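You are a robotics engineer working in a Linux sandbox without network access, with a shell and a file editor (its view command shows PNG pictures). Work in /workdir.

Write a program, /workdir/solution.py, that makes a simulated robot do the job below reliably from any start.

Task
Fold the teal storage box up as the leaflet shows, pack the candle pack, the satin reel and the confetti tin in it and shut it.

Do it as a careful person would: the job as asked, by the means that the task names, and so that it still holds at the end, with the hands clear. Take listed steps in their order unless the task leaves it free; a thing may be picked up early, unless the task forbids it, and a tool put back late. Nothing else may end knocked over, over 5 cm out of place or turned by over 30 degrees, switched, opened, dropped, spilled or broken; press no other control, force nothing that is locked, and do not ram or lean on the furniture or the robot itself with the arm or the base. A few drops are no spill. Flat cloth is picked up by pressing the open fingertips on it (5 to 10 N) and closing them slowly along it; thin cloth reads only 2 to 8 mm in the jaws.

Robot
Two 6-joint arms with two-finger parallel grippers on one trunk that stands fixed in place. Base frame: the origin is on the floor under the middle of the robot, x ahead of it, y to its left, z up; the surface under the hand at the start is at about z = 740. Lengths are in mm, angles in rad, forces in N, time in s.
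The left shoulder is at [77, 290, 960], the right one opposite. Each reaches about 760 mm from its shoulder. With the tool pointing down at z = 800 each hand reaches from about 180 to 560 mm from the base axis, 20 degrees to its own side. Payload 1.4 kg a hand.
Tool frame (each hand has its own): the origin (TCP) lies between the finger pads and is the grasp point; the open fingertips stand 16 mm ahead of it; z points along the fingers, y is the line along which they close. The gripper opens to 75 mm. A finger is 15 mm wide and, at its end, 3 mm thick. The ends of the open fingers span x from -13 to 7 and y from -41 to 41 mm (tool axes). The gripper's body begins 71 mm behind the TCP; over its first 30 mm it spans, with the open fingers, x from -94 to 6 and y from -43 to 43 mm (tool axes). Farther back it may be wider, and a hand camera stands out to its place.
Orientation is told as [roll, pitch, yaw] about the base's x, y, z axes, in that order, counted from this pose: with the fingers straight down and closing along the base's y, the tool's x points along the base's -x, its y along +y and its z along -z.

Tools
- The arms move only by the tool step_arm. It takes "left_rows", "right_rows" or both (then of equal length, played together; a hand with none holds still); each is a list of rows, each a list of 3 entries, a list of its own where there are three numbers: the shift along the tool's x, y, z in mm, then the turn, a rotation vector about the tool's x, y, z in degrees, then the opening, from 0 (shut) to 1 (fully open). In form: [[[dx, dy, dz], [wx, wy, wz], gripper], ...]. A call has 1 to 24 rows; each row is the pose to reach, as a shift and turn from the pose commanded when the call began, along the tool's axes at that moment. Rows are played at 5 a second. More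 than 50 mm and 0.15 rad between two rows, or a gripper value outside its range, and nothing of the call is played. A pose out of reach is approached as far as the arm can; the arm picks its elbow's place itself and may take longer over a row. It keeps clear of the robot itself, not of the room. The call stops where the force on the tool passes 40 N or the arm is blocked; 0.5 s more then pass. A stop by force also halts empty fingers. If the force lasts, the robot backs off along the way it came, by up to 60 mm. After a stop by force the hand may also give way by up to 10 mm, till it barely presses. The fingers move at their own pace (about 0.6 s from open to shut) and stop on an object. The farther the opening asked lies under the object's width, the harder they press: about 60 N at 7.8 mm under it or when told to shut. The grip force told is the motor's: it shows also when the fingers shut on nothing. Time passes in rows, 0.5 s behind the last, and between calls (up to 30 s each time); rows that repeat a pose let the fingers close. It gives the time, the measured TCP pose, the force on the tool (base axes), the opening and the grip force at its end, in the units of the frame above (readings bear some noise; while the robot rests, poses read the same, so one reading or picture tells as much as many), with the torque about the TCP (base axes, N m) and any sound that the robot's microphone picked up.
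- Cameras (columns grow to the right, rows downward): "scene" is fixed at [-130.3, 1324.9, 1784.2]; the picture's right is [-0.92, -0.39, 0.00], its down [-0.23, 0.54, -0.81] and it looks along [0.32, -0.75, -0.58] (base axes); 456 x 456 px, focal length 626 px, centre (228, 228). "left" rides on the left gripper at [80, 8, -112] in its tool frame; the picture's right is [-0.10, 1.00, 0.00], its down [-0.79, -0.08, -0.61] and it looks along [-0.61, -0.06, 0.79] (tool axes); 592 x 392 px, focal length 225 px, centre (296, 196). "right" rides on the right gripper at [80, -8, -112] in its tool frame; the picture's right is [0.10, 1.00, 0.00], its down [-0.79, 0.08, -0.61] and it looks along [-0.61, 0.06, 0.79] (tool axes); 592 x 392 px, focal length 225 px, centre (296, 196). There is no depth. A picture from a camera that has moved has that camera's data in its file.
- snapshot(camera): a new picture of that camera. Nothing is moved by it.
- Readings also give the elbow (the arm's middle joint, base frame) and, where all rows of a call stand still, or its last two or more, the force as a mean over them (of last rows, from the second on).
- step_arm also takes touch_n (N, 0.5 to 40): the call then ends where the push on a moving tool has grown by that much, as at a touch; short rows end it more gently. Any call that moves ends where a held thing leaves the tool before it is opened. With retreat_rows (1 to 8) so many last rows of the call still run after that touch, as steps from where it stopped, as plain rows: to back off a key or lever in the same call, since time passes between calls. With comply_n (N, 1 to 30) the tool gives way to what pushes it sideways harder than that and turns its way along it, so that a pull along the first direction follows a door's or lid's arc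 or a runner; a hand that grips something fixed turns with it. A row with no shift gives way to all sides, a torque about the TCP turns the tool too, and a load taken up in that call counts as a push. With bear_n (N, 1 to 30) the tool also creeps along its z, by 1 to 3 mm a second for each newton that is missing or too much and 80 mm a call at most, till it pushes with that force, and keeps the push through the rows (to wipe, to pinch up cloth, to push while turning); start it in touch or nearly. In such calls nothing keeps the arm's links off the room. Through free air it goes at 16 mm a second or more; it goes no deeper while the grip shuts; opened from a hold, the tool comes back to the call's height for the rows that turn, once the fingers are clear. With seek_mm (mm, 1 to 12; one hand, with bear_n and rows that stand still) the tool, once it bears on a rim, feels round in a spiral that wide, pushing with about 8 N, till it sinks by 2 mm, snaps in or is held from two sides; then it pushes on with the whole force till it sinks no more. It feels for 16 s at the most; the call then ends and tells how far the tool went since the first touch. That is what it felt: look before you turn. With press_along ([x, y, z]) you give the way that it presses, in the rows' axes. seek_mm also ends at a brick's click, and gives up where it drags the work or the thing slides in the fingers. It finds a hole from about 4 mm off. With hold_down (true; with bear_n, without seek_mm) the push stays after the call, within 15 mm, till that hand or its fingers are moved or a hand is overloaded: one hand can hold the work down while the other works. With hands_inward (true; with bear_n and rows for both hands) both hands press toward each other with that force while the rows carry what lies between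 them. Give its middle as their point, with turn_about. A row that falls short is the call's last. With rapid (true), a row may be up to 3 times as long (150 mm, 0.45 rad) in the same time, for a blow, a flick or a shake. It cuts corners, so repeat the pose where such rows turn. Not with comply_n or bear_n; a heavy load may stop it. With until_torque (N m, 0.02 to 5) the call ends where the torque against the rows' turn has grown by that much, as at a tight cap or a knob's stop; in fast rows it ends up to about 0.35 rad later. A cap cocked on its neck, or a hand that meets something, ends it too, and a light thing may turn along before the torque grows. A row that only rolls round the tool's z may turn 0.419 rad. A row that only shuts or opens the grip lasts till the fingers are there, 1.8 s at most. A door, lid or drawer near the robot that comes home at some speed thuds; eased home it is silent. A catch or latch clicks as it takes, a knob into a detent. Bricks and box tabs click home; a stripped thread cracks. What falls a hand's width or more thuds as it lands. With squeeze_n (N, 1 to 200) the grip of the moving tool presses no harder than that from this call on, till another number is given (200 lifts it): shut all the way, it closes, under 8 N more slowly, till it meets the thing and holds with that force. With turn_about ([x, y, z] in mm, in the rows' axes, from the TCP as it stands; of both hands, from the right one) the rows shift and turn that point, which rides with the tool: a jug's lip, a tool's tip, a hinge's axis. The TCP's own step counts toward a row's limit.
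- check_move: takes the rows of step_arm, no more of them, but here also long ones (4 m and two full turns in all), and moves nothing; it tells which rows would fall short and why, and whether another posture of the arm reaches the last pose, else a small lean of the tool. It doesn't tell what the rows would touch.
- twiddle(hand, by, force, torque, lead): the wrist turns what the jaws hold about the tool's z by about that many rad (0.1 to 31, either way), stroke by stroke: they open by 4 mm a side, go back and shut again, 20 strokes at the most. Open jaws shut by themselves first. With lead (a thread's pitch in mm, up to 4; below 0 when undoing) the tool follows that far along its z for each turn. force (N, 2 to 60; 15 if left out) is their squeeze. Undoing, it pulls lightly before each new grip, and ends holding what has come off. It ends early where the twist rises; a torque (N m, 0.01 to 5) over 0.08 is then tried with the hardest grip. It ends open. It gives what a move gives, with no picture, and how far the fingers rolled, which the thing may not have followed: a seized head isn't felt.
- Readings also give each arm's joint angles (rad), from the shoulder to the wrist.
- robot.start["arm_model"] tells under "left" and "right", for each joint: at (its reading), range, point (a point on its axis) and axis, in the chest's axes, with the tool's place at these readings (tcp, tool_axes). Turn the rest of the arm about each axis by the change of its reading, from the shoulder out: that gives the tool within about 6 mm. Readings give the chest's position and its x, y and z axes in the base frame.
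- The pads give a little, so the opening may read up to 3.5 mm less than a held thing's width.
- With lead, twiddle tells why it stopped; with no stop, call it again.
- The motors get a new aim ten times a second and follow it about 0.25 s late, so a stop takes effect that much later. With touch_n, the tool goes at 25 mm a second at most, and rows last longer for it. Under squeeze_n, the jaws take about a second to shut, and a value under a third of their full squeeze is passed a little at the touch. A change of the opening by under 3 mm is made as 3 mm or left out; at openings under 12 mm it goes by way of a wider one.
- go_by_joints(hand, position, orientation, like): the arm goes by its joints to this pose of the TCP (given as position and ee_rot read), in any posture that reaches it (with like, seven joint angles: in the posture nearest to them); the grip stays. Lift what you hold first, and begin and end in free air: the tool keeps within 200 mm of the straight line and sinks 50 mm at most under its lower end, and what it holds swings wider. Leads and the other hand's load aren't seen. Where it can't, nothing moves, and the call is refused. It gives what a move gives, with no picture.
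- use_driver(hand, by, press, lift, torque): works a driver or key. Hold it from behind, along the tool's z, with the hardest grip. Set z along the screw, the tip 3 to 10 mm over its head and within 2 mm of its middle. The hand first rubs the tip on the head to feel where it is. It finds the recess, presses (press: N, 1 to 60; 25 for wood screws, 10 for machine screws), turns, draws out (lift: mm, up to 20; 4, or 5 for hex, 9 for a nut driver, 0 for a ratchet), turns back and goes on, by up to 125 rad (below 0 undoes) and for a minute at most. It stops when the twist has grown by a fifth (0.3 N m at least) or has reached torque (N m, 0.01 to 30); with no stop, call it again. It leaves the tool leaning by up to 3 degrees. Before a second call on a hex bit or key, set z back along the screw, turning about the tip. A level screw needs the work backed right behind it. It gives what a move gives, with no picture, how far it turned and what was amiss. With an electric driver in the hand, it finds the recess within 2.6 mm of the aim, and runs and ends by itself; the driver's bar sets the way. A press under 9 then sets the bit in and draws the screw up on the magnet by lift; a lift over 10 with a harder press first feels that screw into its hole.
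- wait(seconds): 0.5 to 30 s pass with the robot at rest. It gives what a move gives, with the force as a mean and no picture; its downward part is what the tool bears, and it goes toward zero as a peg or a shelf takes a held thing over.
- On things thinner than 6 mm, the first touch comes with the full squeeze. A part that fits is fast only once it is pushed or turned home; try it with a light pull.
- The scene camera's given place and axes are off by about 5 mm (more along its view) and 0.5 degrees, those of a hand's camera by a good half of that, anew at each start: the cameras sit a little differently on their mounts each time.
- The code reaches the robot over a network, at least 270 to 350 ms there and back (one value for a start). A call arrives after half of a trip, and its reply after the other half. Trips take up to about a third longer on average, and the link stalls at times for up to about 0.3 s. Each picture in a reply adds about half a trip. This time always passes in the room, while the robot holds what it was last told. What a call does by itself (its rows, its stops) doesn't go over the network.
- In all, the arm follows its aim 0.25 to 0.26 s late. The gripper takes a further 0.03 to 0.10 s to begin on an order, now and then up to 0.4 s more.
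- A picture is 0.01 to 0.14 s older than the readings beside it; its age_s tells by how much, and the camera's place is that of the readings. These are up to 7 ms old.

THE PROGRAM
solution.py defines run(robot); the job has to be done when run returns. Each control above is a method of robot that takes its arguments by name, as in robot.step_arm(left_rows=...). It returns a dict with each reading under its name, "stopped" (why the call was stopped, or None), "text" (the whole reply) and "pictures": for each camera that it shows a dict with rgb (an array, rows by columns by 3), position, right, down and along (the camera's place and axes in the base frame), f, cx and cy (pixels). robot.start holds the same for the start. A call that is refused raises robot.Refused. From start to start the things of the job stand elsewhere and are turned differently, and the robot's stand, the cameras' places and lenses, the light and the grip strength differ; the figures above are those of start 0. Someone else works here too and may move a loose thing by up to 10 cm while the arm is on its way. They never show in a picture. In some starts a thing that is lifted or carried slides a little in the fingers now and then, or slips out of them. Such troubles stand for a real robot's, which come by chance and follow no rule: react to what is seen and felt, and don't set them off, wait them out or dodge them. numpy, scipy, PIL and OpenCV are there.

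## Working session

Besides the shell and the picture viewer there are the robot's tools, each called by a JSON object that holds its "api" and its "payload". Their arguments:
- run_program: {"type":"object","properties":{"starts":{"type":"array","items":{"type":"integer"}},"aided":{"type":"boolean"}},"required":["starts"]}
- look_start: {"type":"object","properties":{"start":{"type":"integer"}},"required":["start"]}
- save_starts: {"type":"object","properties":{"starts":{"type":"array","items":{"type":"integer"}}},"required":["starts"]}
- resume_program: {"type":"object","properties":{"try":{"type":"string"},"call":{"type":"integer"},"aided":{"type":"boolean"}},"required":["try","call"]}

Start 0 reads:
time_s: 0.0
left_position: [307.1, 130.0, 998.4]
left_ee_rot: [-0.016, -0.005, -0.005]
left_contact_force: [-0.3, 0.2, -0.5]
left_torque: [-0.03, 0.0, -0.02]
left_finger_gap: 75.0
left_gripper_force: 0.0
left_joint angles: [0.524, 0.241, 0.0, 1.482, 1.407, 1.56, 0.518]
left_elbow: [131.9, 258.1, 1216.0]
right_position: [376.8, -198.0, 953.2]
right_ee_rot: [0.012, -0.004, 0.004]
right_contact_force: [-0.2, -0.3, -0.2]
right_torque: [-0.01, 0.0, 0.0]
right_finger_gap: 75.0
right_gripper_force: 0.0
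right_joint angles: [0.271, 0.394, 0.0, 1.456, 1.285, 1.56, 0.269]
right_elbow: [176.9, -267.1, 1204.2]
chest position: [-0.1, -0.1, 960.1]
chest axes: [[1.0, 0.0, 0.0], [0.0, 1.0, 0.0], [0.0, 0.0, 1.0]]
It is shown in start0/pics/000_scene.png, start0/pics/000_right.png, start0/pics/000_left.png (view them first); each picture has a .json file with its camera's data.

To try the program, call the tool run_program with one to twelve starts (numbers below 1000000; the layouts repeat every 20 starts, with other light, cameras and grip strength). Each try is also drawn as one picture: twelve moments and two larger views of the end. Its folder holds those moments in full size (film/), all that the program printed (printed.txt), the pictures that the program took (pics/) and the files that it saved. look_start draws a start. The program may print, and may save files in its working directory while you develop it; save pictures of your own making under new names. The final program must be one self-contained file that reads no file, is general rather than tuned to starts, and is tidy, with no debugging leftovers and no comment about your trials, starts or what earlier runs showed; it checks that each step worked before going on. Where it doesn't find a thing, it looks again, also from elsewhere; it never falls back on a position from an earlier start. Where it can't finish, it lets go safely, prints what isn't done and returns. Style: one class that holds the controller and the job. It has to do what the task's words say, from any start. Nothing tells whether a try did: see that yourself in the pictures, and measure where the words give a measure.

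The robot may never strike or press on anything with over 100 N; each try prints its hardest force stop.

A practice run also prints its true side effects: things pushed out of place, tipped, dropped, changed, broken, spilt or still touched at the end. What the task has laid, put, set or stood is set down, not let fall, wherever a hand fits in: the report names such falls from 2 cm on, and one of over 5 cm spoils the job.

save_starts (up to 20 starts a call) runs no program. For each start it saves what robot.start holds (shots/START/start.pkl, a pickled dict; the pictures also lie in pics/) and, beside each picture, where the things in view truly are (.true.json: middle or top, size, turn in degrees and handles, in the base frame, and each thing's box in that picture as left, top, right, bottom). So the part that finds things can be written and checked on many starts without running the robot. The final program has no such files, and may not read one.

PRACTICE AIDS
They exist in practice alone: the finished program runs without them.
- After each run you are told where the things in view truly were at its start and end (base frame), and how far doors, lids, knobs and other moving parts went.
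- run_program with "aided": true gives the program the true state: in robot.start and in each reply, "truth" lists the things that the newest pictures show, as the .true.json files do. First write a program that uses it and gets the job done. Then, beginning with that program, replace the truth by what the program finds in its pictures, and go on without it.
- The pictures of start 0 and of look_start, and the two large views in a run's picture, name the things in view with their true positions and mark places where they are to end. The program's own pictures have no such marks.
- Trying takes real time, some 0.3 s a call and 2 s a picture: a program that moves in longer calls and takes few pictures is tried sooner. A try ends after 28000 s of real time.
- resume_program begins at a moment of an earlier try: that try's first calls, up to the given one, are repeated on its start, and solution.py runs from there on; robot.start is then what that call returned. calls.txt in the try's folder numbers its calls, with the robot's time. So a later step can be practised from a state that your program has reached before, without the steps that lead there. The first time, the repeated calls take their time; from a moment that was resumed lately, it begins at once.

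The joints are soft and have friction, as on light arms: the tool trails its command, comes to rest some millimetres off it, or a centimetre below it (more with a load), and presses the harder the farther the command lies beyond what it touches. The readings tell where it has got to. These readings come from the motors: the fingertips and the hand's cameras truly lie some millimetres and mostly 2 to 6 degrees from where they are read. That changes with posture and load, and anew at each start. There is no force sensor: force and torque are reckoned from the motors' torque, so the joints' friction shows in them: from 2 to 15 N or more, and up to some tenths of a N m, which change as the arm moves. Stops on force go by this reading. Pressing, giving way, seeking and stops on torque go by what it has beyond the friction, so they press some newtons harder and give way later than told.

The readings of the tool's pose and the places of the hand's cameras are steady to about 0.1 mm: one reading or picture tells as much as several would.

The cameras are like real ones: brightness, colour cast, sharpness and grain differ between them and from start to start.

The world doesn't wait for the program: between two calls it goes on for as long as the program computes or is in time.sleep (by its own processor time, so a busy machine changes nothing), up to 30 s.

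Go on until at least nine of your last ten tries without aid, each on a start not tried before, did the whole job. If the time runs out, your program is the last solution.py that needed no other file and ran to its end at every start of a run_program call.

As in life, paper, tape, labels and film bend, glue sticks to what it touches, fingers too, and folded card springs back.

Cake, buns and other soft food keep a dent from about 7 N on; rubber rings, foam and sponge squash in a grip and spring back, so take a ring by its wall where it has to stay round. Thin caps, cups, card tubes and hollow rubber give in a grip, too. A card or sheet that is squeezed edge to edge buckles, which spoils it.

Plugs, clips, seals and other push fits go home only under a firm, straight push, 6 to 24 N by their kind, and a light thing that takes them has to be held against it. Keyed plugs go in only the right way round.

```bash
cd /workdir; ls -laR . | head -50; cat start0/pics/*.json; nproc; free -g; python3 -c "import cv2, numpy, scipy; print(cv2.__version__, numpy.__version__, scipy.__version__)"
```

```text
.:
total 16
drwxr-xr-x  4 agent agent 4096 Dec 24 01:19 .
drwxr-xr-x 22 root  root  4096 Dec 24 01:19 ..
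drwxr-xr-x  2 agent agent 4096 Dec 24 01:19 pics
drwxr-xr-x  3 agent agent 4096 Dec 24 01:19 start0

./pics:
total 8
drwxr-xr-x 2 agent agent 4096 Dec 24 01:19 .
drwxr-xr-x 4 agent agent 4096 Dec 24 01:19 ..

./start0:
total 12
drwxr-xr-x 3 agent agent 4096 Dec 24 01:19 .
drwxr-xr-x 4 agent agent 4096 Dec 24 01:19 ..
drwxr-xr-x 2 agent agent 4096 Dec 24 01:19 pics

./start0/pics:
total 1040
drwxr-xr-x 2 agent agent   4096 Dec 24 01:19 .
drwxr-xr-x 3 agent agent   4096 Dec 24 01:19 ..
-rw-r--r-- 1 agent agent    198 Jan  1  1970 000_left.json
-rw-r--r-- 1 agent agent 363715 Jan  1  1970 000_left.png
-rw-r--r-- 1 agent agent    196 Jan  1  1970 000_right.json
-rw-r--r-- 1 agent agent 349221 Jan  1  1970 000_right.png
-rw-r--r-- 1 agent agent    196 Jan  1  1970 000_scene.json
-rw-r--r-- 1 agent agent 327082 Jan  1  1970 000_scene.png
{"position": [226.1, 140.1, 1109.7], "right": [0.1019, 0.9947, -0.0156], "down": [0.7837, -0.0705, 0.6171], "along": [0.6127, -0.0751, -0.7867], "f": 224.7, "cx": 296.0, "cy": 196.0, "age_s": 0.024}{"position": [296.4, -207.3, 1064.7], "right": [-0.1015, 0.9947, 0.0108], "down": [0.7845, 0.0734, 0.6159], "along": [0.6118, 0.071, -0.7878], "f": 224.7, "cx": 296.0, "cy": 196.0, "age_s": 0.033}{"position": [-130.3, 1324.9, 1784.2], "right": [-0.919, -0.3942, 0.0], "down": [-0.2301, 0.5366, -0.8118], "along": [0.32, -0.7461, -0.5839], "f": 626.4, "cx": 228.0, "cy": 228.0, "age_s": 0.066}2
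               total        used        free      shared  buff/cache   available
Mem:               3           0           3           0           0           3
Swap:              0           0           0
4.12.0 2.3.5 1.16.1
```

View /workdir/start0/pics/000_scene.png

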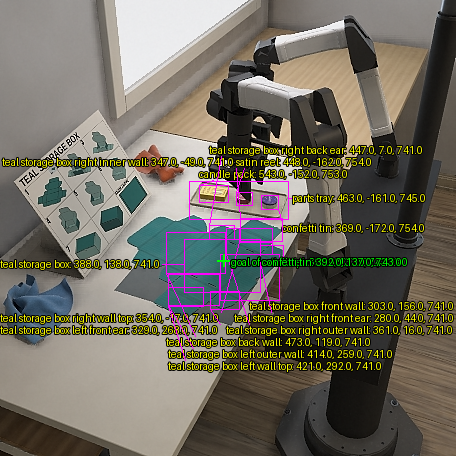

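View /workdir/start0/pics/000_right.png

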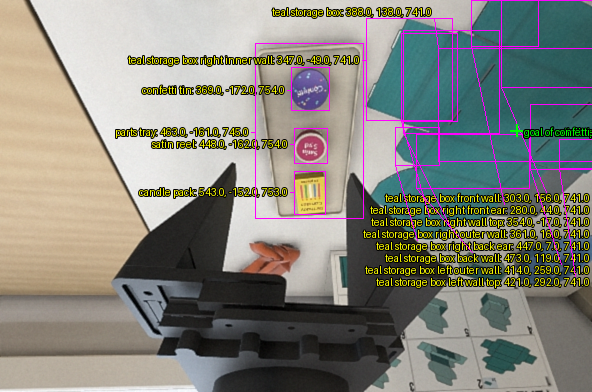

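View /workdir/start0/pics/000_left.png

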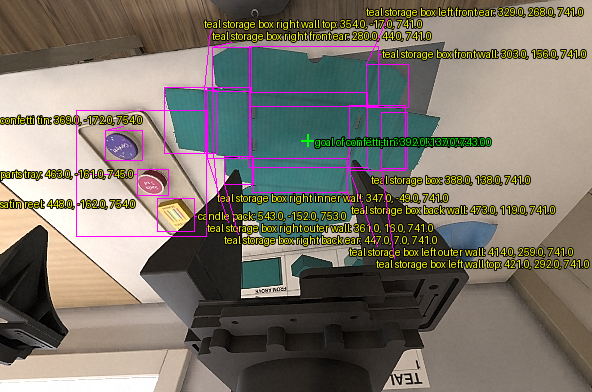

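{"api": "save_starts", "payload": {"starts": [0,1,2,3,4,5,6,7,8,9,10,11,12,13,14,15,16,17,18,19]}}

```text
shots/0: start.pkl, pics/000_scene.true.json, pics/000_right.true.json, pics/000_left.true.json
shots/1: start.pkl, pics/000_scene.true.json, pics/000_right.true.json, pics/000_left.true.json
shots/2: start.pkl, pics/000_scene.true.json, pics/000_right.true.json, pics/000_left.true.json
shots/3: start.pkl, pics/000_scene.true.json, pics/000_right.true.json, pics/000_left.true.json
shots/4: start.pkl, pics/000_scene.true.json, pics/000_right.true.json, pics/000_left.true.json
shots/5: start.pkl, pics/000_scene.true.json, pics/000_right.true.json, pics/000_left.true.json
shots/6: start.pkl, pics/000_scene.true.json, pics/000_right.true.json, pics/000_left.true.json
shots/7: start.pkl, pics/000_scene.true.json, pics/000_right.true.json, pics/000_left.true.json
shots/8: start.pkl, pics/000_scene.true.json, pics/000_right.true.json, pics/000_left.true.json
shots/9: start.pkl, pics/000_scene.true.json, pics/000_right.true.json, pics/000_left.true.json
shots/10: start.pkl, pics/000_scene.true.json, pics/000_right.true.json, pics/000_left.true.json
shots/11: start.pkl, pics/000_scene.true.json, pics/000_right.true.json, pics/000_left.true.json
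shots/12: start.pkl, pics/000_scene.true.json, pics/000_right.true.json, pics/000_left.true.json
shots/13: start.pkl, pics/000_scene.true.json, pics/000_right.true.json, pics/000_left.true.json
shots/14: start.pkl, pics/000_scene.true.json, pics/000_right.true.json, pics/000_left.true.json
shots/15: start.pkl, pics/000_scene.true.json, pics/000_right.true.json, pics/000_left.true.json
shots/16: start.pkl, pics/000_scene.true.json, pics/000_right.true.json, pics/000_left.true.json
shots/17: start.pkl, pics/000_scene.true.json, pics/000_right.true.json, pics/000_left.true.json
shots/18: start.pkl, pics/000_scene.true.json, pics/000_right.true.json, pics/000_left.true.json
shots/19: start.pkl, pics/000_scene.true.json, pics/000_right.true.json, pics/000_left.true.json
```

{"api": "look_start", "payload": {"start": 1}}

```text
time_s: 0.0
left_position: [298.6, 156.5, 978.6]
left_ee_rot: [0.004, -0.014, 0.0]
left_contact_force: [-0.3, -0.3, -0.1]
left_torque: [0.0, -0.01, 0.05]
left_finger_gap: 74.9
left_gripper_force: 0.2
left_joint angles: [0.476, 0.161, 0.0, 1.655, 1.316, 1.581, 0.475]
left_elbow: [115.0, 272.1, 1221.1]
right_position: [305.7, -133.1, 1012.8]
right_ee_rot: [0.018, -0.005, 0.007]
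right_contact_force: [-0.5, -1.2, -0.6]
right_torque: [0.0, 0.0, -0.01]
right_finger_gap: 74.9
right_gripper_force: 0.0
right_joint angles: [0.518, 0.236, 0.0, 1.429, 1.464, 1.559, 0.511]
right_elbow: [130.9, -260.0, 1217.0]
chest position: [0.1, 0.2, 960.0]
chest axes: [[1.0, 0.0004, 0.0], [-0.0004, 1.0, 0.0], [0.0, 0.0, 1.0]]
pictures: runs/002_start1/pics/000_scene.png, runs/002_start1/pics/000_right.png, runs/002_start1/pics/000_left.png
```

```bash
cd /workdir; ls -R shots/0; python3 -c "
import pickle,json
s=pickle.load(open('shots/0/start.pkl','rb'))
for k,v in s.items():
    if k=='pictures':
        for c,p in v.items(): print(c,{a:(b.shape if a=='rgb' else b) for a,b in p.items()})
    else: print(k,repr(v))
"; for c in scene left right; do echo; echo $c; cat shots/0/pics/000_$c.true.json; done
```

```text
shots/0:
pics
start.pkl

shots/0/pics:
000_left.json
000_left.png
000_left.true.json
000_right.json
000_right.png
000_right.true.json
000_scene.json
000_scene.png
000_scene.true.json
stopped None
text 'time_s: 0.0\nleft_position: [307.1, 130.0, 998.4]\nleft_ee_rot: [-0.016, -0.005, -0.005]\nleft_contact_force: [-0.3, 0.2, -0.5]\nleft_torque: [-0.03, 0.0, -0.02]\nleft_finger_gap: 75.0\nleft_gripper_force: 0.0\nleft_joint angles: [0.524, 0.241, 0.0, 1.482, 1.407, 1.56, 0.518]\nleft_elbow: [131.9, 258.1, 1216.0]\nright_position: [376.8, -198.0, 953.2]\nright_ee_rot: [0.012, -0.004, 0.004]\nright_contact_force: [-0.2, -0.3, -0.2]\nright_torque: [-0.01, 0.0, 0.0]\nright_finger_gap: 75.0\nright_gripper_force: 0.0\nright_joint angles: [0.271, 0.394, 0.0, 1.456, 1.285, 1.56, 0.269]\nright_elbow: [176.9, -267.1, 1204.2]\nchest position: [-0.1, -0.1, 960.1]\nchest axes: [[1.0, 0.0, 0.0], [0.0, 1.0, 0.0], [0.0, 0.0, 1.0]]'
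time_s 0.0
left_position [307.1, 130.0, 998.4]
left_ee_rot [-0.016, -0.005, -0.005]
left_contact_force [-0.3, 0.2, -0.5]
left_torque [-0.03, 0.0, -0.02]
left_finger_gap 75.0
left_gripper_force 0.0
left_joint angles [0.524, 0.241, 0.0, 1.482, 1.407, 1.56, 0.518]
left_elbow [131.9, 258.1, 1216.0]
right_position [376.8, -198.0, 953.2]
right_ee_rot [0.012, -0.004, 0.004]
right_contact_force [-0.2, -0.3, -0.2]
right_torque [-0.01, 0.0, 0.0]
right_finger_gap 75.0
right_gripper_force 0.0
right_joint angles [0.271, 0.394, 0.0, 1.456, 1.285, 1.56, 0.269]
right_elbow [176.9, -267.1, 1204.2]
chest position [-0.1, -0.1, 960.1]
chest axes [[1.0, 0.0, 0.0], [0.0, 1.0, 0.0], [0.0, 0.0, 1.0]]
scene {'position': array([-130.3, 1324.9, 1784.2]), 'right': array([-0.919 , -0.3942,  0.    ]), 'down': array([-0.2301,  0.5366, -0.8118]), 'along': array([ 0.32  , -0.7461, -0.5839]), 'f': 626.4, 'cx': 228.0, 'cy': 228.0, 'age_s': 0.066, 'rgb': (456, 456, 3)}
right {'position': array([ 296.4, -207.3, 1064.7]), 'right': array([-0.1015,  0.9947,  0.0108]), 'down': array([0.7845, 0.0734, 0.6159]), 'along': array([ 0.6118,  0.071 , -0.7878]), 'f': 224.7, 'cx': 296.0, 'cy': 196.0, 'age_s': 0.033, 'rgb': (392, 592, 3)}
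left {'position': array([ 226.1,  140.1, 1109.7]), 'right': array([ 0.1019,  0.9947, -0.0156]), 'down': array([ 0.7837, -0.0705,  0.6171]), 'along': array([ 0.6127, -0.0751, -0.7867]), 'f': 224.7, 'cx': 296.0, 'cy': 196.0, 'age_s': 0.024, 'rgb': (392, 592, 3)}
arm_model {'left': {'at': [0.52412, 0.24086, 0.0, 1.48213, 1.40708, 1.5598, 0.51889], 'range': [[-2.58309, 3.01942], [-1.53589, 2.05949], [0.0, 0.0], [0.03491, 3.05433], [-1.53589, 1.53589], [0.03491, 3.10669], [-2.05949, 2.05949]], 'point': [[60.0, 300.0, -40.9], [77.3, 290.0, 0.0], [77.3, 290.0, 0.0], [131.8, 258.5, 256.4], [349.4, 132.7, 278.6], [384.3, 112.6, 205.0], [350.3, 131.8, 169.3]], 'axis': [[0.0, 0.0, -1.0], [0.5004, 0.8658, 0.0], [0.0, 0.0, 0.0], [0.5004, 0.8658, 0.0], [0.5004, 0.8658, 0.0], [0.8657, -0.5004, 0.0115], [-0.0045, 0.0153, 0.9999]], 'slides': [False, False, False, False, False, False, False], 'tcp': [306.9, 130.0, 38.1], 'tool_axes': [[-1.0, 0.0052, -0.0046], [0.0052, 0.9999, -0.0152], [0.0045, -0.0153, -0.9999]]}, 'right': {'at': [0.27122, 0.39479, 0.0, 1.45648, 1.28386, 1.55998, 0.26791], 'range': [[-2.58309, 3.01942], [-1.53589, 2.05949], [0.0, 0.0], [0.03491, 3.05433], [-1.53589, 1.53589], [0.03491, 3.10669], [-2.05949, 2.05949]], 'point': [[60.0, -300.0, -40.9], [79.3, -294.6, 0.0], [79.3, -294.6, 0.0], [177.1, -267.4, 243.7], [419.9, -199.9, 233.5], [458.4, -189.2, 159.8], [420.5, -199.3, 124.2]], 'axis': [[0.0, 0.0, 1.0], [-0.268, 0.9634, 0.0], [0.0, 0.0, 0.0], [-0.268, 0.9634, 0.0], [-0.268, 0.9634, 0.0], [-0.9634, -0.268, -0.0064], [0.0032, 0.0122, -0.9999]], 'slides': [False, False, False, False, False, False, False], 'tcp': [376.9, -197.9, -6.9], 'tool_axes': [[-1.0, -0.0034, -0.0033], [-0.0034, 0.9999, 0.0122], [0.0032, 0.0122, -0.9999]]}}

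scene
{"time_s": 0.0, "things": [{"name": "teal storage box", "centre": [388.0, 138.0, 741.0], "size": [186.0, 113.0, 3.0], "yaw": -102.0, "tilt": 0, "foot_top_z": [740.0, 743.0], "box": [184, 239, 260, 292]}, {"name": "candle pack", "centre": [543.0, -152.0, 753.0], "size": [50.0, 80.0, 18.0], "yaw": -80.0, "tilt": 0, "foot_top_z": [744.0, 762.0], "box": [199, 185, 228, 202]}, {"name": "teal storage box inside", "top": [392.0, 137.0, 743.0], "size": [142.0, 86.0], "yaw": -102.0}, {"name": "satin reel", "centre": [448.0, -162.0, 754.0], "size": [48.0, 48.0, 20.0], "yaw": -93.0, "tilt": 0, "foot_top_z": [744.0, 764.0], "box": [236, 192, 252, 205]}, {"name": "confetti tin", "centre": [369.0, -172.0, 754.0], "size": [48.0, 48.0, 20.0], "yaw": -73.0, "tilt": 0, "foot_top_z": [744.0, 764.0], "box": [261, 195, 278, 209]}, {"name": "parts tray", "centre": [463.0, -161.0, 745.0], "size": [130.0, 280.0, 11.0], "yaw": -83.0, "tilt": 0, "foot_top_z": [740.0, 751.0], "box": [189, 181, 288, 219]}, {"name": "teal storage box front wall", "centre": [303.0, 156.0, 741.0], "moves": "turns", "axis": [0.21, 0.98, 0.0], "pivot": [333.0, 150.0, 741.0], "now": 0.0, "shut_open": [90.0, 0.0], "box": [220, 254, 279, 300]}, {"name": "teal storage box right inner wall", "centre": [347.0, -49.0, 741.0], "handles": [[342.0, -71.0, 741.0]], "moves": "turns", "axis": [-0.98, 0.21, 0.0], "pivot": [354.0, -20.0, 741.0], "now": 0.0, "shut_open": [90.0, 0.0], "box": [240, 218, 282, 241]}, {"name": "teal storage box right front ear", "centre": [280.0, 44.0, 741.0], "handles": [[279.0, 24.0, 741.0]], "moves": "turns", "axis": [-0.98, 0.21, 0.0], "pivot": [283.0, 69.0, 741.0], "now": -0.0, "shut_open": [90.0, 0.0], "box": [260, 245, 283, 262]}, {"name": "teal storage box right wall top", "centre": [354.0, -17.0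, 741.0], "moves": "turns", "axis": [-0.98, 0.21, 0.0], "pivot": [355.0, -13.0, 741.0], "now": 0.0, "shut_open": [90.0, 0.0], "box": [239, 228, 272, 242]}, {"name": "teal storage box right outer wall", "centre": [361.0, 16.0, 741.0], "moves": "turns", "axis": [-0.98, 0.21, 0.0], "pivot": [368.0, 46.0, 741.0], "now": -0.0, "shut_open": [90.0, 0.0], "box": [226, 228, 272, 254]}, {"name": "teal storage box left front ear", "centre": [329.0, 268.0, 741.0], "handles": [[337.0, 286.0, 741.0]], "moves": "turns", "axis": [0.98, -0.21, 0.0], "pivot": [321.0, 244.0, 741.0], "now": -0.0, "shut_open": [90.0, 0.0], "box": [210, 291, 239, 309]}, {"name": "teal storage box right back ear", "centre": [447.0, 7.0, 741.0], "handles": [[439.0, -11.0, 741.0]], "moves": "turns", "axis": [-0.98, 0.21, 0.0], "pivot": [454.0, 31.0, 741.0], "now": 0.0, "shut_open": [90.0, 0.0], "box": [209, 225, 234, 239]}, {"name": "teal storage box back wall", "centre": [473.0, 119.0, 741.0], "moves": "turns", "axis": [-0.21, -0.98, 0.0], "pivot": [443.0, 126.0, 741.0], "now": -0.0, "shut_open": [90.0, 0.0], "box": [166, 232, 225, 273]}, {"name": "teal storage box left outer wall", "centre": [414.0, 259.0, 741.0], "moves": "turns", "axis": [0.98, -0.21, 0.0], "pivot": [408.0, 229.0, 741.0], "now": -0.0, "shut_open": [90.0, 0.0], "box": [168, 274, 219, 305]}, {"name": "teal storage box left wall top", "centre": [421.0, 292.0, 741.0], "moves": "turns", "axis": [0.98, -0.21, 0.0], "pivot": [421.0, 288.0, 741.0], "now": 0.0, "shut_open": [90.0, 0.0], "box": [168, 287, 203, 306]}]}
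left
{"time_s": 0.0, "things": [{"name": "teal storage box", "centre": [388.0, 138.0, 741.0], "size": [186.0, 113.0, 3.0], "yaw": -102.0, "tilt": 0, "foot_top_z": [740.0, 743.0], "box": [249, 92, 367, 167]}, {"name": "candle pack", "centre": [543.0, -152.0, 753.0], "size": [50.0, 80.0, 18.0], "yaw": -80.0, "tilt": 0, "foot_top_z": [744.0, 762.0], "box": [157, 198, 194, 231]}, {"name": "teal storage box inside", "top": [392.0, 137.0, 743.0], "size": [142.0, 86.0], "yaw": -102.0}, {"name": "satin reel", "centre": [448.0, -162.0, 754.0], "size": [48.0, 48.0, 20.0], "yaw": -93.0, "tilt": 0, "foot_top_z": [744.0, 764.0], "box": [137, 169, 168, 195]}, {"name": "confetti tin", "centre": [369.0, -172.0, 754.0], "size": [48.0, 48.0, 20.0], "yaw": -73.0, "tilt": 0, "foot_top_z": [744.0, 764.0], "box": [105, 130, 142, 160]}, {"name": "parts tray", "centre": [463.0, -161.0, 745.0], "size": [130.0, 280.0, 11.0], "yaw": -83.0, "tilt": 0, "foot_top_z": [740.0, 751.0], "box": [76, 110, 206, 236]}, {"name": "teal storage box front wall", "centre": [303.0, 156.0, 741.0], "moves": "turns", "axis": [0.21, 0.98, 0.0], "pivot": [333.0, 150.0, 741.0], "now": 0.0, "shut_open": [90.0, 0.0], "box": [249, 46, 378, 106]}, {"name": "teal storage box right inner wall", "centre": [347.0, -49.0, 741.0], "handles": [[342.0, -71.0, 741.0]], "moves": "turns", "axis": [-0.98, 0.21, 0.0], "pivot": [354.0, -20.0, 741.0], "now": 0.0, "shut_open": [90.0, 0.0], "box": [164, 87, 213, 153]}, {"name": "teal storage box right front ear", "centre": [280.0, 44.0, 741.0], "handles": [[279.0, 24.0, 741.0]], "moves": "turns", "axis": [-0.98, 0.21, 0.0], "pivot": [283.0, 69.0, 741.0], "now": -0.0, "shut_open": [90.0, 0.0], "box": [212, 47, 251, 91]}, {"name": "teal storage box right wall top", "centre": [354.0, -17.0, 741.0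], "moves": "turns", "axis": [-0.98, 0.21, 0.0], "pivot": [355.0, -13.0, 741.0], "now": 0.0, "shut_open": [90.0, 0.0], "box": [204, 90, 216, 153]}, {"name": "teal storage box right outer wall", "centre": [361.0, 16.0, 741.0], "moves": "turns", "axis": [-0.98, 0.21, 0.0], "pivot": [368.0, 46.0, 741.0], "now": -0.0, "shut_open": [90.0, 0.0], "box": [207, 87, 250, 158]}, {"name": "teal storage box left front ear", "centre": [329.0, 268.0, 741.0], "handles": [[337.0, 286.0, 741.0]], "moves": "turns", "axis": [0.98, -0.21, 0.0], "pivot": [321.0, 244.0, 741.0], "now": -0.0, "shut_open": [90.0, 0.0], "box": [366, 64, 408, 107]}, {"name": "teal storage box right back ear", "centre": [447.0, 7.0, 741.0], "handles": [[439.0, -11.0, 741.0]], "moves": "turns", "axis": [-0.98, 0.21, 0.0], "pivot": [454.0, 31.0, 741.0], "now": 0.0, "shut_open": [90.0, 0.0], "box": [224, 156, 253, 184]}, {"name": "teal storage box back wall", "centre": [473.0, 119.0, 741.0], "moves": "turns", "axis": [-0.21, -0.98, 0.0], "pivot": [443.0, 126.0, 741.0], "now": -0.0, "shut_open": [90.0, 0.0], "box": [252, 158, 347, 192]}, {"name": "teal storage box left outer wall", "centre": [414.0, 259.0, 741.0], "moves": "turns", "axis": [0.98, -0.21, 0.0], "pivot": [408.0, 229.0, 741.0], "now": -0.0, "shut_open": [90.0, 0.0], "box": [349, 105, 405, 170]}, {"name": "teal storage box left wall top", "centre": [421.0, 292.0, 741.0], "moves": "turns", "axis": [0.98, -0.21, 0.0], "pivot": [421.0, 288.0, 741.0], "now": 0.0, "shut_open": [90.0, 0.0], "box": [381, 112, 407, 168]}]}
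right
{"time_s": 0.0, "things": [{"name": "teal storage box", "centre": [388.0, 138.0, 741.0], "size": [186.0, 113.0, 3.0], "yaw": -102.0, "tilt": 0, "foot_top_z": [740.0, 743.0], "box": [438, 48, 592, 161]}, {"name": "candle pack", "centre": [543.0, -152.0, 753.0], "size": [50.0, 80.0, 18.0], "yaw": -80.0, "tilt": 0, "foot_top_z": [744.0, 762.0], "box": [294, 171, 325, 214]}, {"name": "teal storage box inside", "top": [392.0, 137.0, 743.0], "size": [142.0, 86.0], "yaw": -102.0}, {"name": "satin reel", "centre": [448.0, -162.0, 754.0], "size": [48.0, 48.0, 20.0], "yaw": -93.0, "tilt": 0, "foot_top_z": [744.0, 764.0], "box": [294, 128, 327, 163]}, {"name": "confetti tin", "centre": [369.0, -172.0, 754.0], "size": [48.0, 48.0, 20.0], "yaw": -73.0, "tilt": 0, "foot_top_z": [744.0, 764.0], "box": [291, 67, 329, 110]}, {"name": "parts tray", "centre": [463.0, -161.0, 745.0], "size": [130.0, 280.0, 11.0], "yaw": -83.0, "tilt": 0, "foot_top_z": [740.0, 751.0], "box": [255, 43, 363, 218]}, {"name": "teal storage box front wall", "centre": [303.0, 156.0, 741.0], "moves": "turns", "axis": [0.21, 0.98, 0.0], "pivot": [333.0, 150.0, 741.0], "now": 0.0, "shut_open": [90.0, 0.0], "box": [501, 0, 592, 87]}, {"name": "teal storage box right inner wall", "centre": [347.0, -49.0, 741.0], "handles": [[342.0, -71.0, 741.0]], "moves": "turns", "axis": [-0.98, 0.21, 0.0], "pivot": [354.0, -20.0, 741.0], "now": 0.0, "shut_open": [90.0, 0.0], "box": [366, 18, 452, 120]}, {"name": "teal storage box right front ear", "centre": [280.0, 44.0, 741.0], "handles": [[279.0, 24.0, 741.0]], "moves": "turns", "axis": [-0.98, 0.21, 0.0], "pivot": [283.0, 69.0, 741.0], "now": -0.0, "shut_open": [90.0, 0.0], "box": [471, 0, 538, 46]}, {"name": "teal storage box right wall top", "centre": [354.0, -17.0, 741.0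], "moves": "turns", "axis": [-0.98, 0.21, 0.0], "pivot": [355.0, -13.0, 741.0], "now": 0.0, "shut_open": [90.0, 0.0], "box": [401, 33, 457, 121]}, {"name": "teal storage box right outer wall", "centre": [361.0, 16.0, 741.0], "moves": "turns", "axis": [-0.98, 0.21, 0.0], "pivot": [368.0, 46.0, 741.0], "now": -0.0, "shut_open": [90.0, 0.0], "box": [403, 30, 499, 133]}, {"name": "teal storage box left front ear", "centre": [329.0, 268.0, 741.0], "handles": [[337.0, 286.0, 741.0]], "moves": "turns", "axis": [0.98, -0.21, 0.0], "pivot": [321.0, 244.0, 741.0], "now": -0.0, "shut_open": [90.0, 0.0]}, {"name": "teal storage box right back ear", "centre": [447.0, 7.0, 741.0], "handles": [[439.0, -11.0, 741.0]], "moves": "turns", "axis": [-0.98, 0.21, 0.0], "pivot": [454.0, 31.0, 741.0], "now": 0.0, "shut_open": [90.0, 0.0], "box": [395, 127, 439, 165]}, {"name": "teal storage box back wall", "centre": [473.0, 119.0, 741.0], "moves": "turns", "axis": [-0.21, -0.98, 0.0], "pivot": [443.0, 126.0, 741.0], "now": -0.0, "shut_open": [90.0, 0.0], "box": [416, 134, 529, 188]}, {"name": "teal storage box left outer wall", "centre": [414.0, 259.0, 741.0], "moves": "turns", "axis": [0.98, -0.21, 0.0], "pivot": [408.0, 229.0, 741.0], "now": -0.0, "shut_open": [90.0, 0.0], "box": [530, 104, 592, 169]}, {"name": "teal storage box left wall top", "centre": [421.0, 292.0, 741.0], "moves": "turns", "axis": [0.98, -0.21, 0.0], "pivot": [421.0, 288.0, 741.0], "now": 0.0, "shut_open": [90.0, 0.0], "box": [559, 139, 592, 168]}]}
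```

```bash
cd /workdir; mkdir -p tmp; cat > tmp/mont.py <<'E'
import sys, cv2, numpy as np
def mont(ims, cols, out, scale=1):
    ims=[cv2.resize(i,None,fx=scale,fy=scale,interpolation=cv2.INTER_CUBIC if scale>1 else cv2.INTER_AREA) if scale!=1 else i for i in ims]
    h=max(i.shape[0] for i in ims); w=max(i.shape[1] for i in ims)
    rows=(len(ims)+cols-1)//cols
    M=np.zeros((rows*h,cols*w,3),np.uint8)
    for k,i in enumerate(ims):
        M[(k//cols)*h:(k//cols)*h+i.shape[0],(k%cols)*w:(k%cols)*w+i.shape[1]]=i
    cv2.imwrite(out,M)
if __name__=='__main__':
    out=sys.argv[1]; cols=int(sys.argv[2]); sc=float(sys.argv[3])
    ims=[]
    for f in sys.argv[4:]:
        i=cv2.imread(f); cv2.putText(i,'/'.join(f.split('/')[-3:])[-28:],(3,12),0,0.4,(0,255,255),1); ims.append(i)
    mont(ims,cols,out,sc)
E
python3 tmp/mont.py tmp/a.png 4 1 shots/{0,1,2,3,4,5,6,7,8,9,10,11}/pics/000_scene.png
python3 tmp/mont.py tmp/b.png 1 3 shots/0/pics/000_scene.png
python3 - <<'E'
import json
for s in range(20):
    T={}
    for c in ['scene','left','right']:
        for t in json.load(open(f'shots/{s}/pics/000_{c}.true.json'))['things']: T[t['name']]=t
    print(s,[(n,t.get('centre'),t.get('size'),t.get('yaw')) for n,t in T.items() if 'moves' not in t and 'inside' not in n])
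    if s<3: print(list(T))
E
```

```text
0 [('teal storage box', [388.0, 138.0, 741.0], [186.0, 113.0, 3.0], -102.0), ('candle pack', [543.0, -152.0, 753.0], [50.0, 80.0, 18.0], -80.0), ('satin reel', [448.0, -162.0, 754.0], [48.0, 48.0, 20.0], -93.0), ('confetti tin', [369.0, -172.0, 754.0], [48.0, 48.0, 20.0], -73.0), ('parts tray', [463.0, -161.0, 745.0], [130.0, 280.0, 11.0], -83.0)]
['teal storage box', 'candle pack', 'teal storage box inside', 'satin reel', 'confetti tin', 'parts tray', 'teal storage box front wall', 'teal storage box right inner wall', 'teal storage box right front ear', 'teal storage box right wall top', 'teal storage box right outer wall', 'teal storage box left front ear', 'teal storage box right back ear', 'teal storage box back wall', 'teal storage box left outer wall', 'teal storage box left wall top']
1 [('teal storage box', [397.0, 155.0, 741.0], [186.0, 113.0, 3.0], -90.0), ('candle pack', [538.0, -166.0, 753.0], [50.0, 80.0, 18.0], -87.0), ('satin reel', [443.0, -166.0, 754.0], [48.0, 48.0, 20.0], -100.0), ('confetti tin', [363.0, -166.0, 754.0], [48.0, 48.0, 20.0], -80.0), ('parts tray', [458.0, -166.0, 745.0], [130.0, 280.0, 11.0], -90.0)]
['teal storage box', 'candle pack', 'teal storage box inside', 'satin reel', 'confetti tin', 'teal storage box front wall', 'teal storage box left front ear', 'teal storage box right front ear', 'teal storage box left outer wall', 'teal storage box right outer wall', 'teal storage box left wall top', 'teal storage box back wall', 'teal storage box right inner wall', 'teal storage box right wall top', 'parts tray', 'teal storage box left inner wall']
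2 [('teal storage box', [401.0, 171.0, 741.0], [186.0, 113.0, 3.0], -90.0), ('candle pack', [532.0, -176.0, 753.0], [50.0, 80.0, 18.0], -81.0), ('satin reel', [438.0, -186.0, 754.0], [48.0, 48.0, 20.0], -94.0), ('confetti tin', [358.0, -194.0, 754.0], [48.0, 48.0, 20.0], -74.0), ('parts tray', [453.0, -184.0, 745.0], [130.0, 280.0, 11.0], -84.0)]
['teal storage box', 'candle pack', 'teal storage box inside', 'satin reel', 'confetti tin', 'teal storage box front wall', 'teal storage box right front ear', 'teal storage box right outer wall', 'teal storage box right wall top', 'teal storage box left front ear', 'teal storage box right inner wall', 'teal storage box back wall', 'teal storage box right back ear', 'teal storage box left outer wall', 'parts tray', 'teal storage box left wall top']
3 [('teal storage box', [381.0, 170.0, 741.0], [186.0, 113.0, 3.0], -90.0), ('candle pack', [518.0, -145.0, 753.0], [50.0, 80.0, 18.0], -75.0), ('satin reel', [425.0, -164.0, 754.0], [48.0, 48.0, 20.0], -88.0), ('confetti tin', [347.0, -181.0, 754.0], [48.0, 48.0, 20.0], -68.0), ('parts tray', [440.0, -161.0, 745.0], [130.0, 280.0, 11.0], -78.0)]
4 [('teal storage box', [423.0, 131.0, 741.0], [186.0, 113.0, 3.0], -117.0), ('candle pack', [539.0, -184.0, 753.0], [50.0, 80.0, 18.0], -81.0), ('satin reel', [445.0, -193.0, 754.0], [48.0, 48.0, 20.0], -94.0), ('confetti tin', [365.0, -201.0, 754.0], [48.0, 48.0, 20.0], -74.0), ('parts tray', [460.0, -192.0, 745.0], [130.0, 280.0, 11.0], -84.0)]
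5 [('teal storage box', [395.0, 164.0, 741.0], [186.0, 113.0, 3.0], -108.0), ('candle pack', [535.0, -164.0, 753.0], [50.0, 80.0, 18.0], -86.0), ('satin reel', [440.0, -166.0, 754.0], [48.0, 48.0, 20.0], -99.0), ('confetti tin', [360.0, -169.0, 754.0], [48.0, 48.0, 20.0], -79.0)]
6 [('teal storage box', [392.0, 119.0, 741.0], [186.0, 113.0, 3.0], -91.0), ('candle pack', [538.0, -184.0, 753.0], [50.0, 80.0, 18.0], -86.0), ('satin reel', [443.0, -185.0, 754.0], [48.0, 48.0, 20.0], -99.0), ('confetti tin', [363.0, -186.0, 754.0], [48.0, 48.0, 20.0], -79.0), ('parts tray', [458.0, -185.0, 745.0], [130.0, 280.0, 11.0], -89.0)]
7 [('teal storage box', [406.0, 146.0, 741.0], [186.0, 113.0, 3.0], -119.0), ('candle pack', [536.0, -181.0, 753.0], [50.0, 80.0, 18.0], -71.0), ('satin reel', [445.0, -207.0, 754.0], [48.0, 48.0, 20.0], -84.0), ('confetti tin', [368.0, -230.0, 754.0], [48.0, 48.0, 20.0], -64.0), ('parts tray', [459.0, -203.0, 745.0], [130.0, 280.0, 11.0], -74.0)]
8 [('teal storage box', [431.0, 136.0, 741.0], [186.0, 113.0, 3.0], -61.0), ('candle pack', [523.0, -178.0, 753.0], [50.0, 80.0, 18.0], -77.0), ('satin reel', [430.0, -194.0, 754.0], [48.0, 48.0, 20.0], -90.0), ('confetti tin', [351.0, -208.0, 754.0], [48.0, 48.0, 20.0], -70.0), ('parts tray', [444.0, -192.0, 745.0], [130.0, 280.0, 11.0], -80.0)]
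9 [('teal storage box', [374.0, 166.0, 741.0], [186.0, 113.0, 3.0], -97.0), ('candle pack', [523.0, -197.0, 753.0], [50.0, 80.0, 18.0], -84.0), ('satin reel', [428.0, -203.0, 754.0], [48.0, 48.0, 20.0], -97.0), ('confetti tin', [348.0, -208.0, 754.0], [48.0, 48.0, 20.0], -77.0)]
10 [('teal storage box', [382.0, 129.0, 741.0], [186.0, 113.0, 3.0], -105.0), ('candle pack', [518.0, -199.0, 753.0], [50.0, 80.0, 18.0], -95.0), ('satin reel', [424.0, -186.0, 754.0], [48.0, 48.0, 20.0], -108.0), ('confetti tin', [345.0, -175.0, 754.0], [48.0, 48.0, 20.0], -88.0), ('parts tray', [439.0, -188.0, 745.0], [130.0, 280.0, 11.0], -98.0)]
11 [('teal storage box', [378.0, 137.0, 741.0], [186.0, 113.0, 3.0], -60.0), ('candle pack', [542.0, -170.0, 753.0], [50.0, 80.0, 18.0], -91.0), ('satin reel', [447.0, -164.0, 754.0], [48.0, 48.0, 20.0], -104.0), ('confetti tin', [367.0, -159.0, 754.0], [48.0, 48.0, 20.0], -84.0), ('parts tray', [462.0, -165.0, 745.0], [130.0, 280.0, 11.0], -94.0)]
12 [('teal storage box', [377.0, 166.0, 741.0], [186.0, 113.0, 3.0], -67.0), ('candle pack', [540.0, -190.0, 753.0], [50.0, 80.0, 18.0], -76.0), ('satin reel', [447.0, -208.0, 754.0], [48.0, 48.0, 20.0], -89.0), ('confetti tin', [368.0, -223.0, 754.0], [48.0, 48.0, 20.0], -69.0), ('parts tray', [462.0, -205.0, 745.0], [130.0, 280.0, 11.0], -79.0)]
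13 [('teal storage box', [412.0, 136.0, 741.0], [186.0, 113.0, 3.0], -72.0), ('candle pack', [531.0, -195.0, 753.0], [50.0, 80.0, 18.0], -83.0), ('satin reel', [436.0, -202.0, 754.0], [48.0, 48.0, 20.0], -96.0), ('confetti tin', [357.0, -207.0, 754.0], [48.0, 48.0, 20.0], -76.0), ('parts tray', [451.0, -201.0, 745.0], [130.0, 280.0, 11.0], -86.0)]
14 [('teal storage box', [407.0, 164.0, 741.0], [186.0, 113.0, 3.0], -68.0), ('candle pack', [526.0, -172.0, 753.0], [50.0, 80.0, 18.0], -87.0), ('satin reel', [431.0, -172.0, 754.0], [48.0, 48.0, 20.0], -100.0), ('confetti tin', [351.0, -172.0, 754.0], [48.0, 48.0, 20.0], -80.0)]
15 [('teal storage box', [385.0, 165.0, 741.0], [186.0, 113.0, 3.0], -100.0), ('candle pack', [539.0, -180.0, 753.0], [50.0, 80.0, 18.0], -85.0), ('satin reel', [444.0, -184.0, 754.0], [48.0, 48.0, 20.0], -98.0), ('confetti tin', [364.0, -187.0, 754.0], [48.0, 48.0, 20.0], -78.0)]
16 [('teal storage box', [405.0, 121.0, 741.0], [186.0, 113.0, 3.0], -109.0), ('candle pack', [537.0, -197.0, 753.0], [50.0, 80.0, 18.0], -89.0), ('satin reel', [442.0, -194.0, 754.0], [48.0, 48.0, 20.0], -102.0), ('confetti tin', [362.0, -192.0, 754.0], [48.0, 48.0, 20.0], -82.0), ('parts tray', [457.0, -195.0, 745.0], [130.0, 280.0, 11.0], -92.0)]
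17 [('teal storage box', [379.0, 145.0, 741.0], [186.0, 113.0, 3.0], -70.0), ('candle pack', [541.0, -190.0, 753.0], [50.0, 80.0, 18.0], -76.0), ('satin reel', [448.0, -209.0, 754.0], [48.0, 48.0, 20.0], -89.0), ('confetti tin', [369.0, -225.0, 754.0], [48.0, 48.0, 20.0], -69.0), ('parts tray', [463.0, -206.0, 745.0], [130.0, 280.0, 11.0], -79.0)]
18 [('teal storage box', [392.0, 162.0, 741.0], [186.0, 113.0, 3.0], -82.0), ('candle pack', [533.0, -152.0, 753.0], [50.0, 80.0, 18.0], -63.0), ('satin reel', [446.0, -191.0, 754.0], [48.0, 48.0, 20.0], -76.0), ('confetti tin', [373.0, -224.0, 754.0], [48.0, 48.0, 20.0], -56.0), ('parts tray', [460.0, -185.0, 745.0], [130.0, 280.0, 11.0], -66.0)]
19 [('teal storage box', [409.0, 139.0, 741.0], [186.0, 113.0, 3.0], -101.0), ('candle pack', [527.0, -174.0, 753.0], [50.0, 80.0, 18.0], -89.0), ('satin reel', [432.0, -172.0, 754.0], [48.0, 48.0, 20.0], -102.0), ('confetti tin', [353.0, -170.0, 754.0], [48.0, 48.0, 20.0], -82.0)]
```

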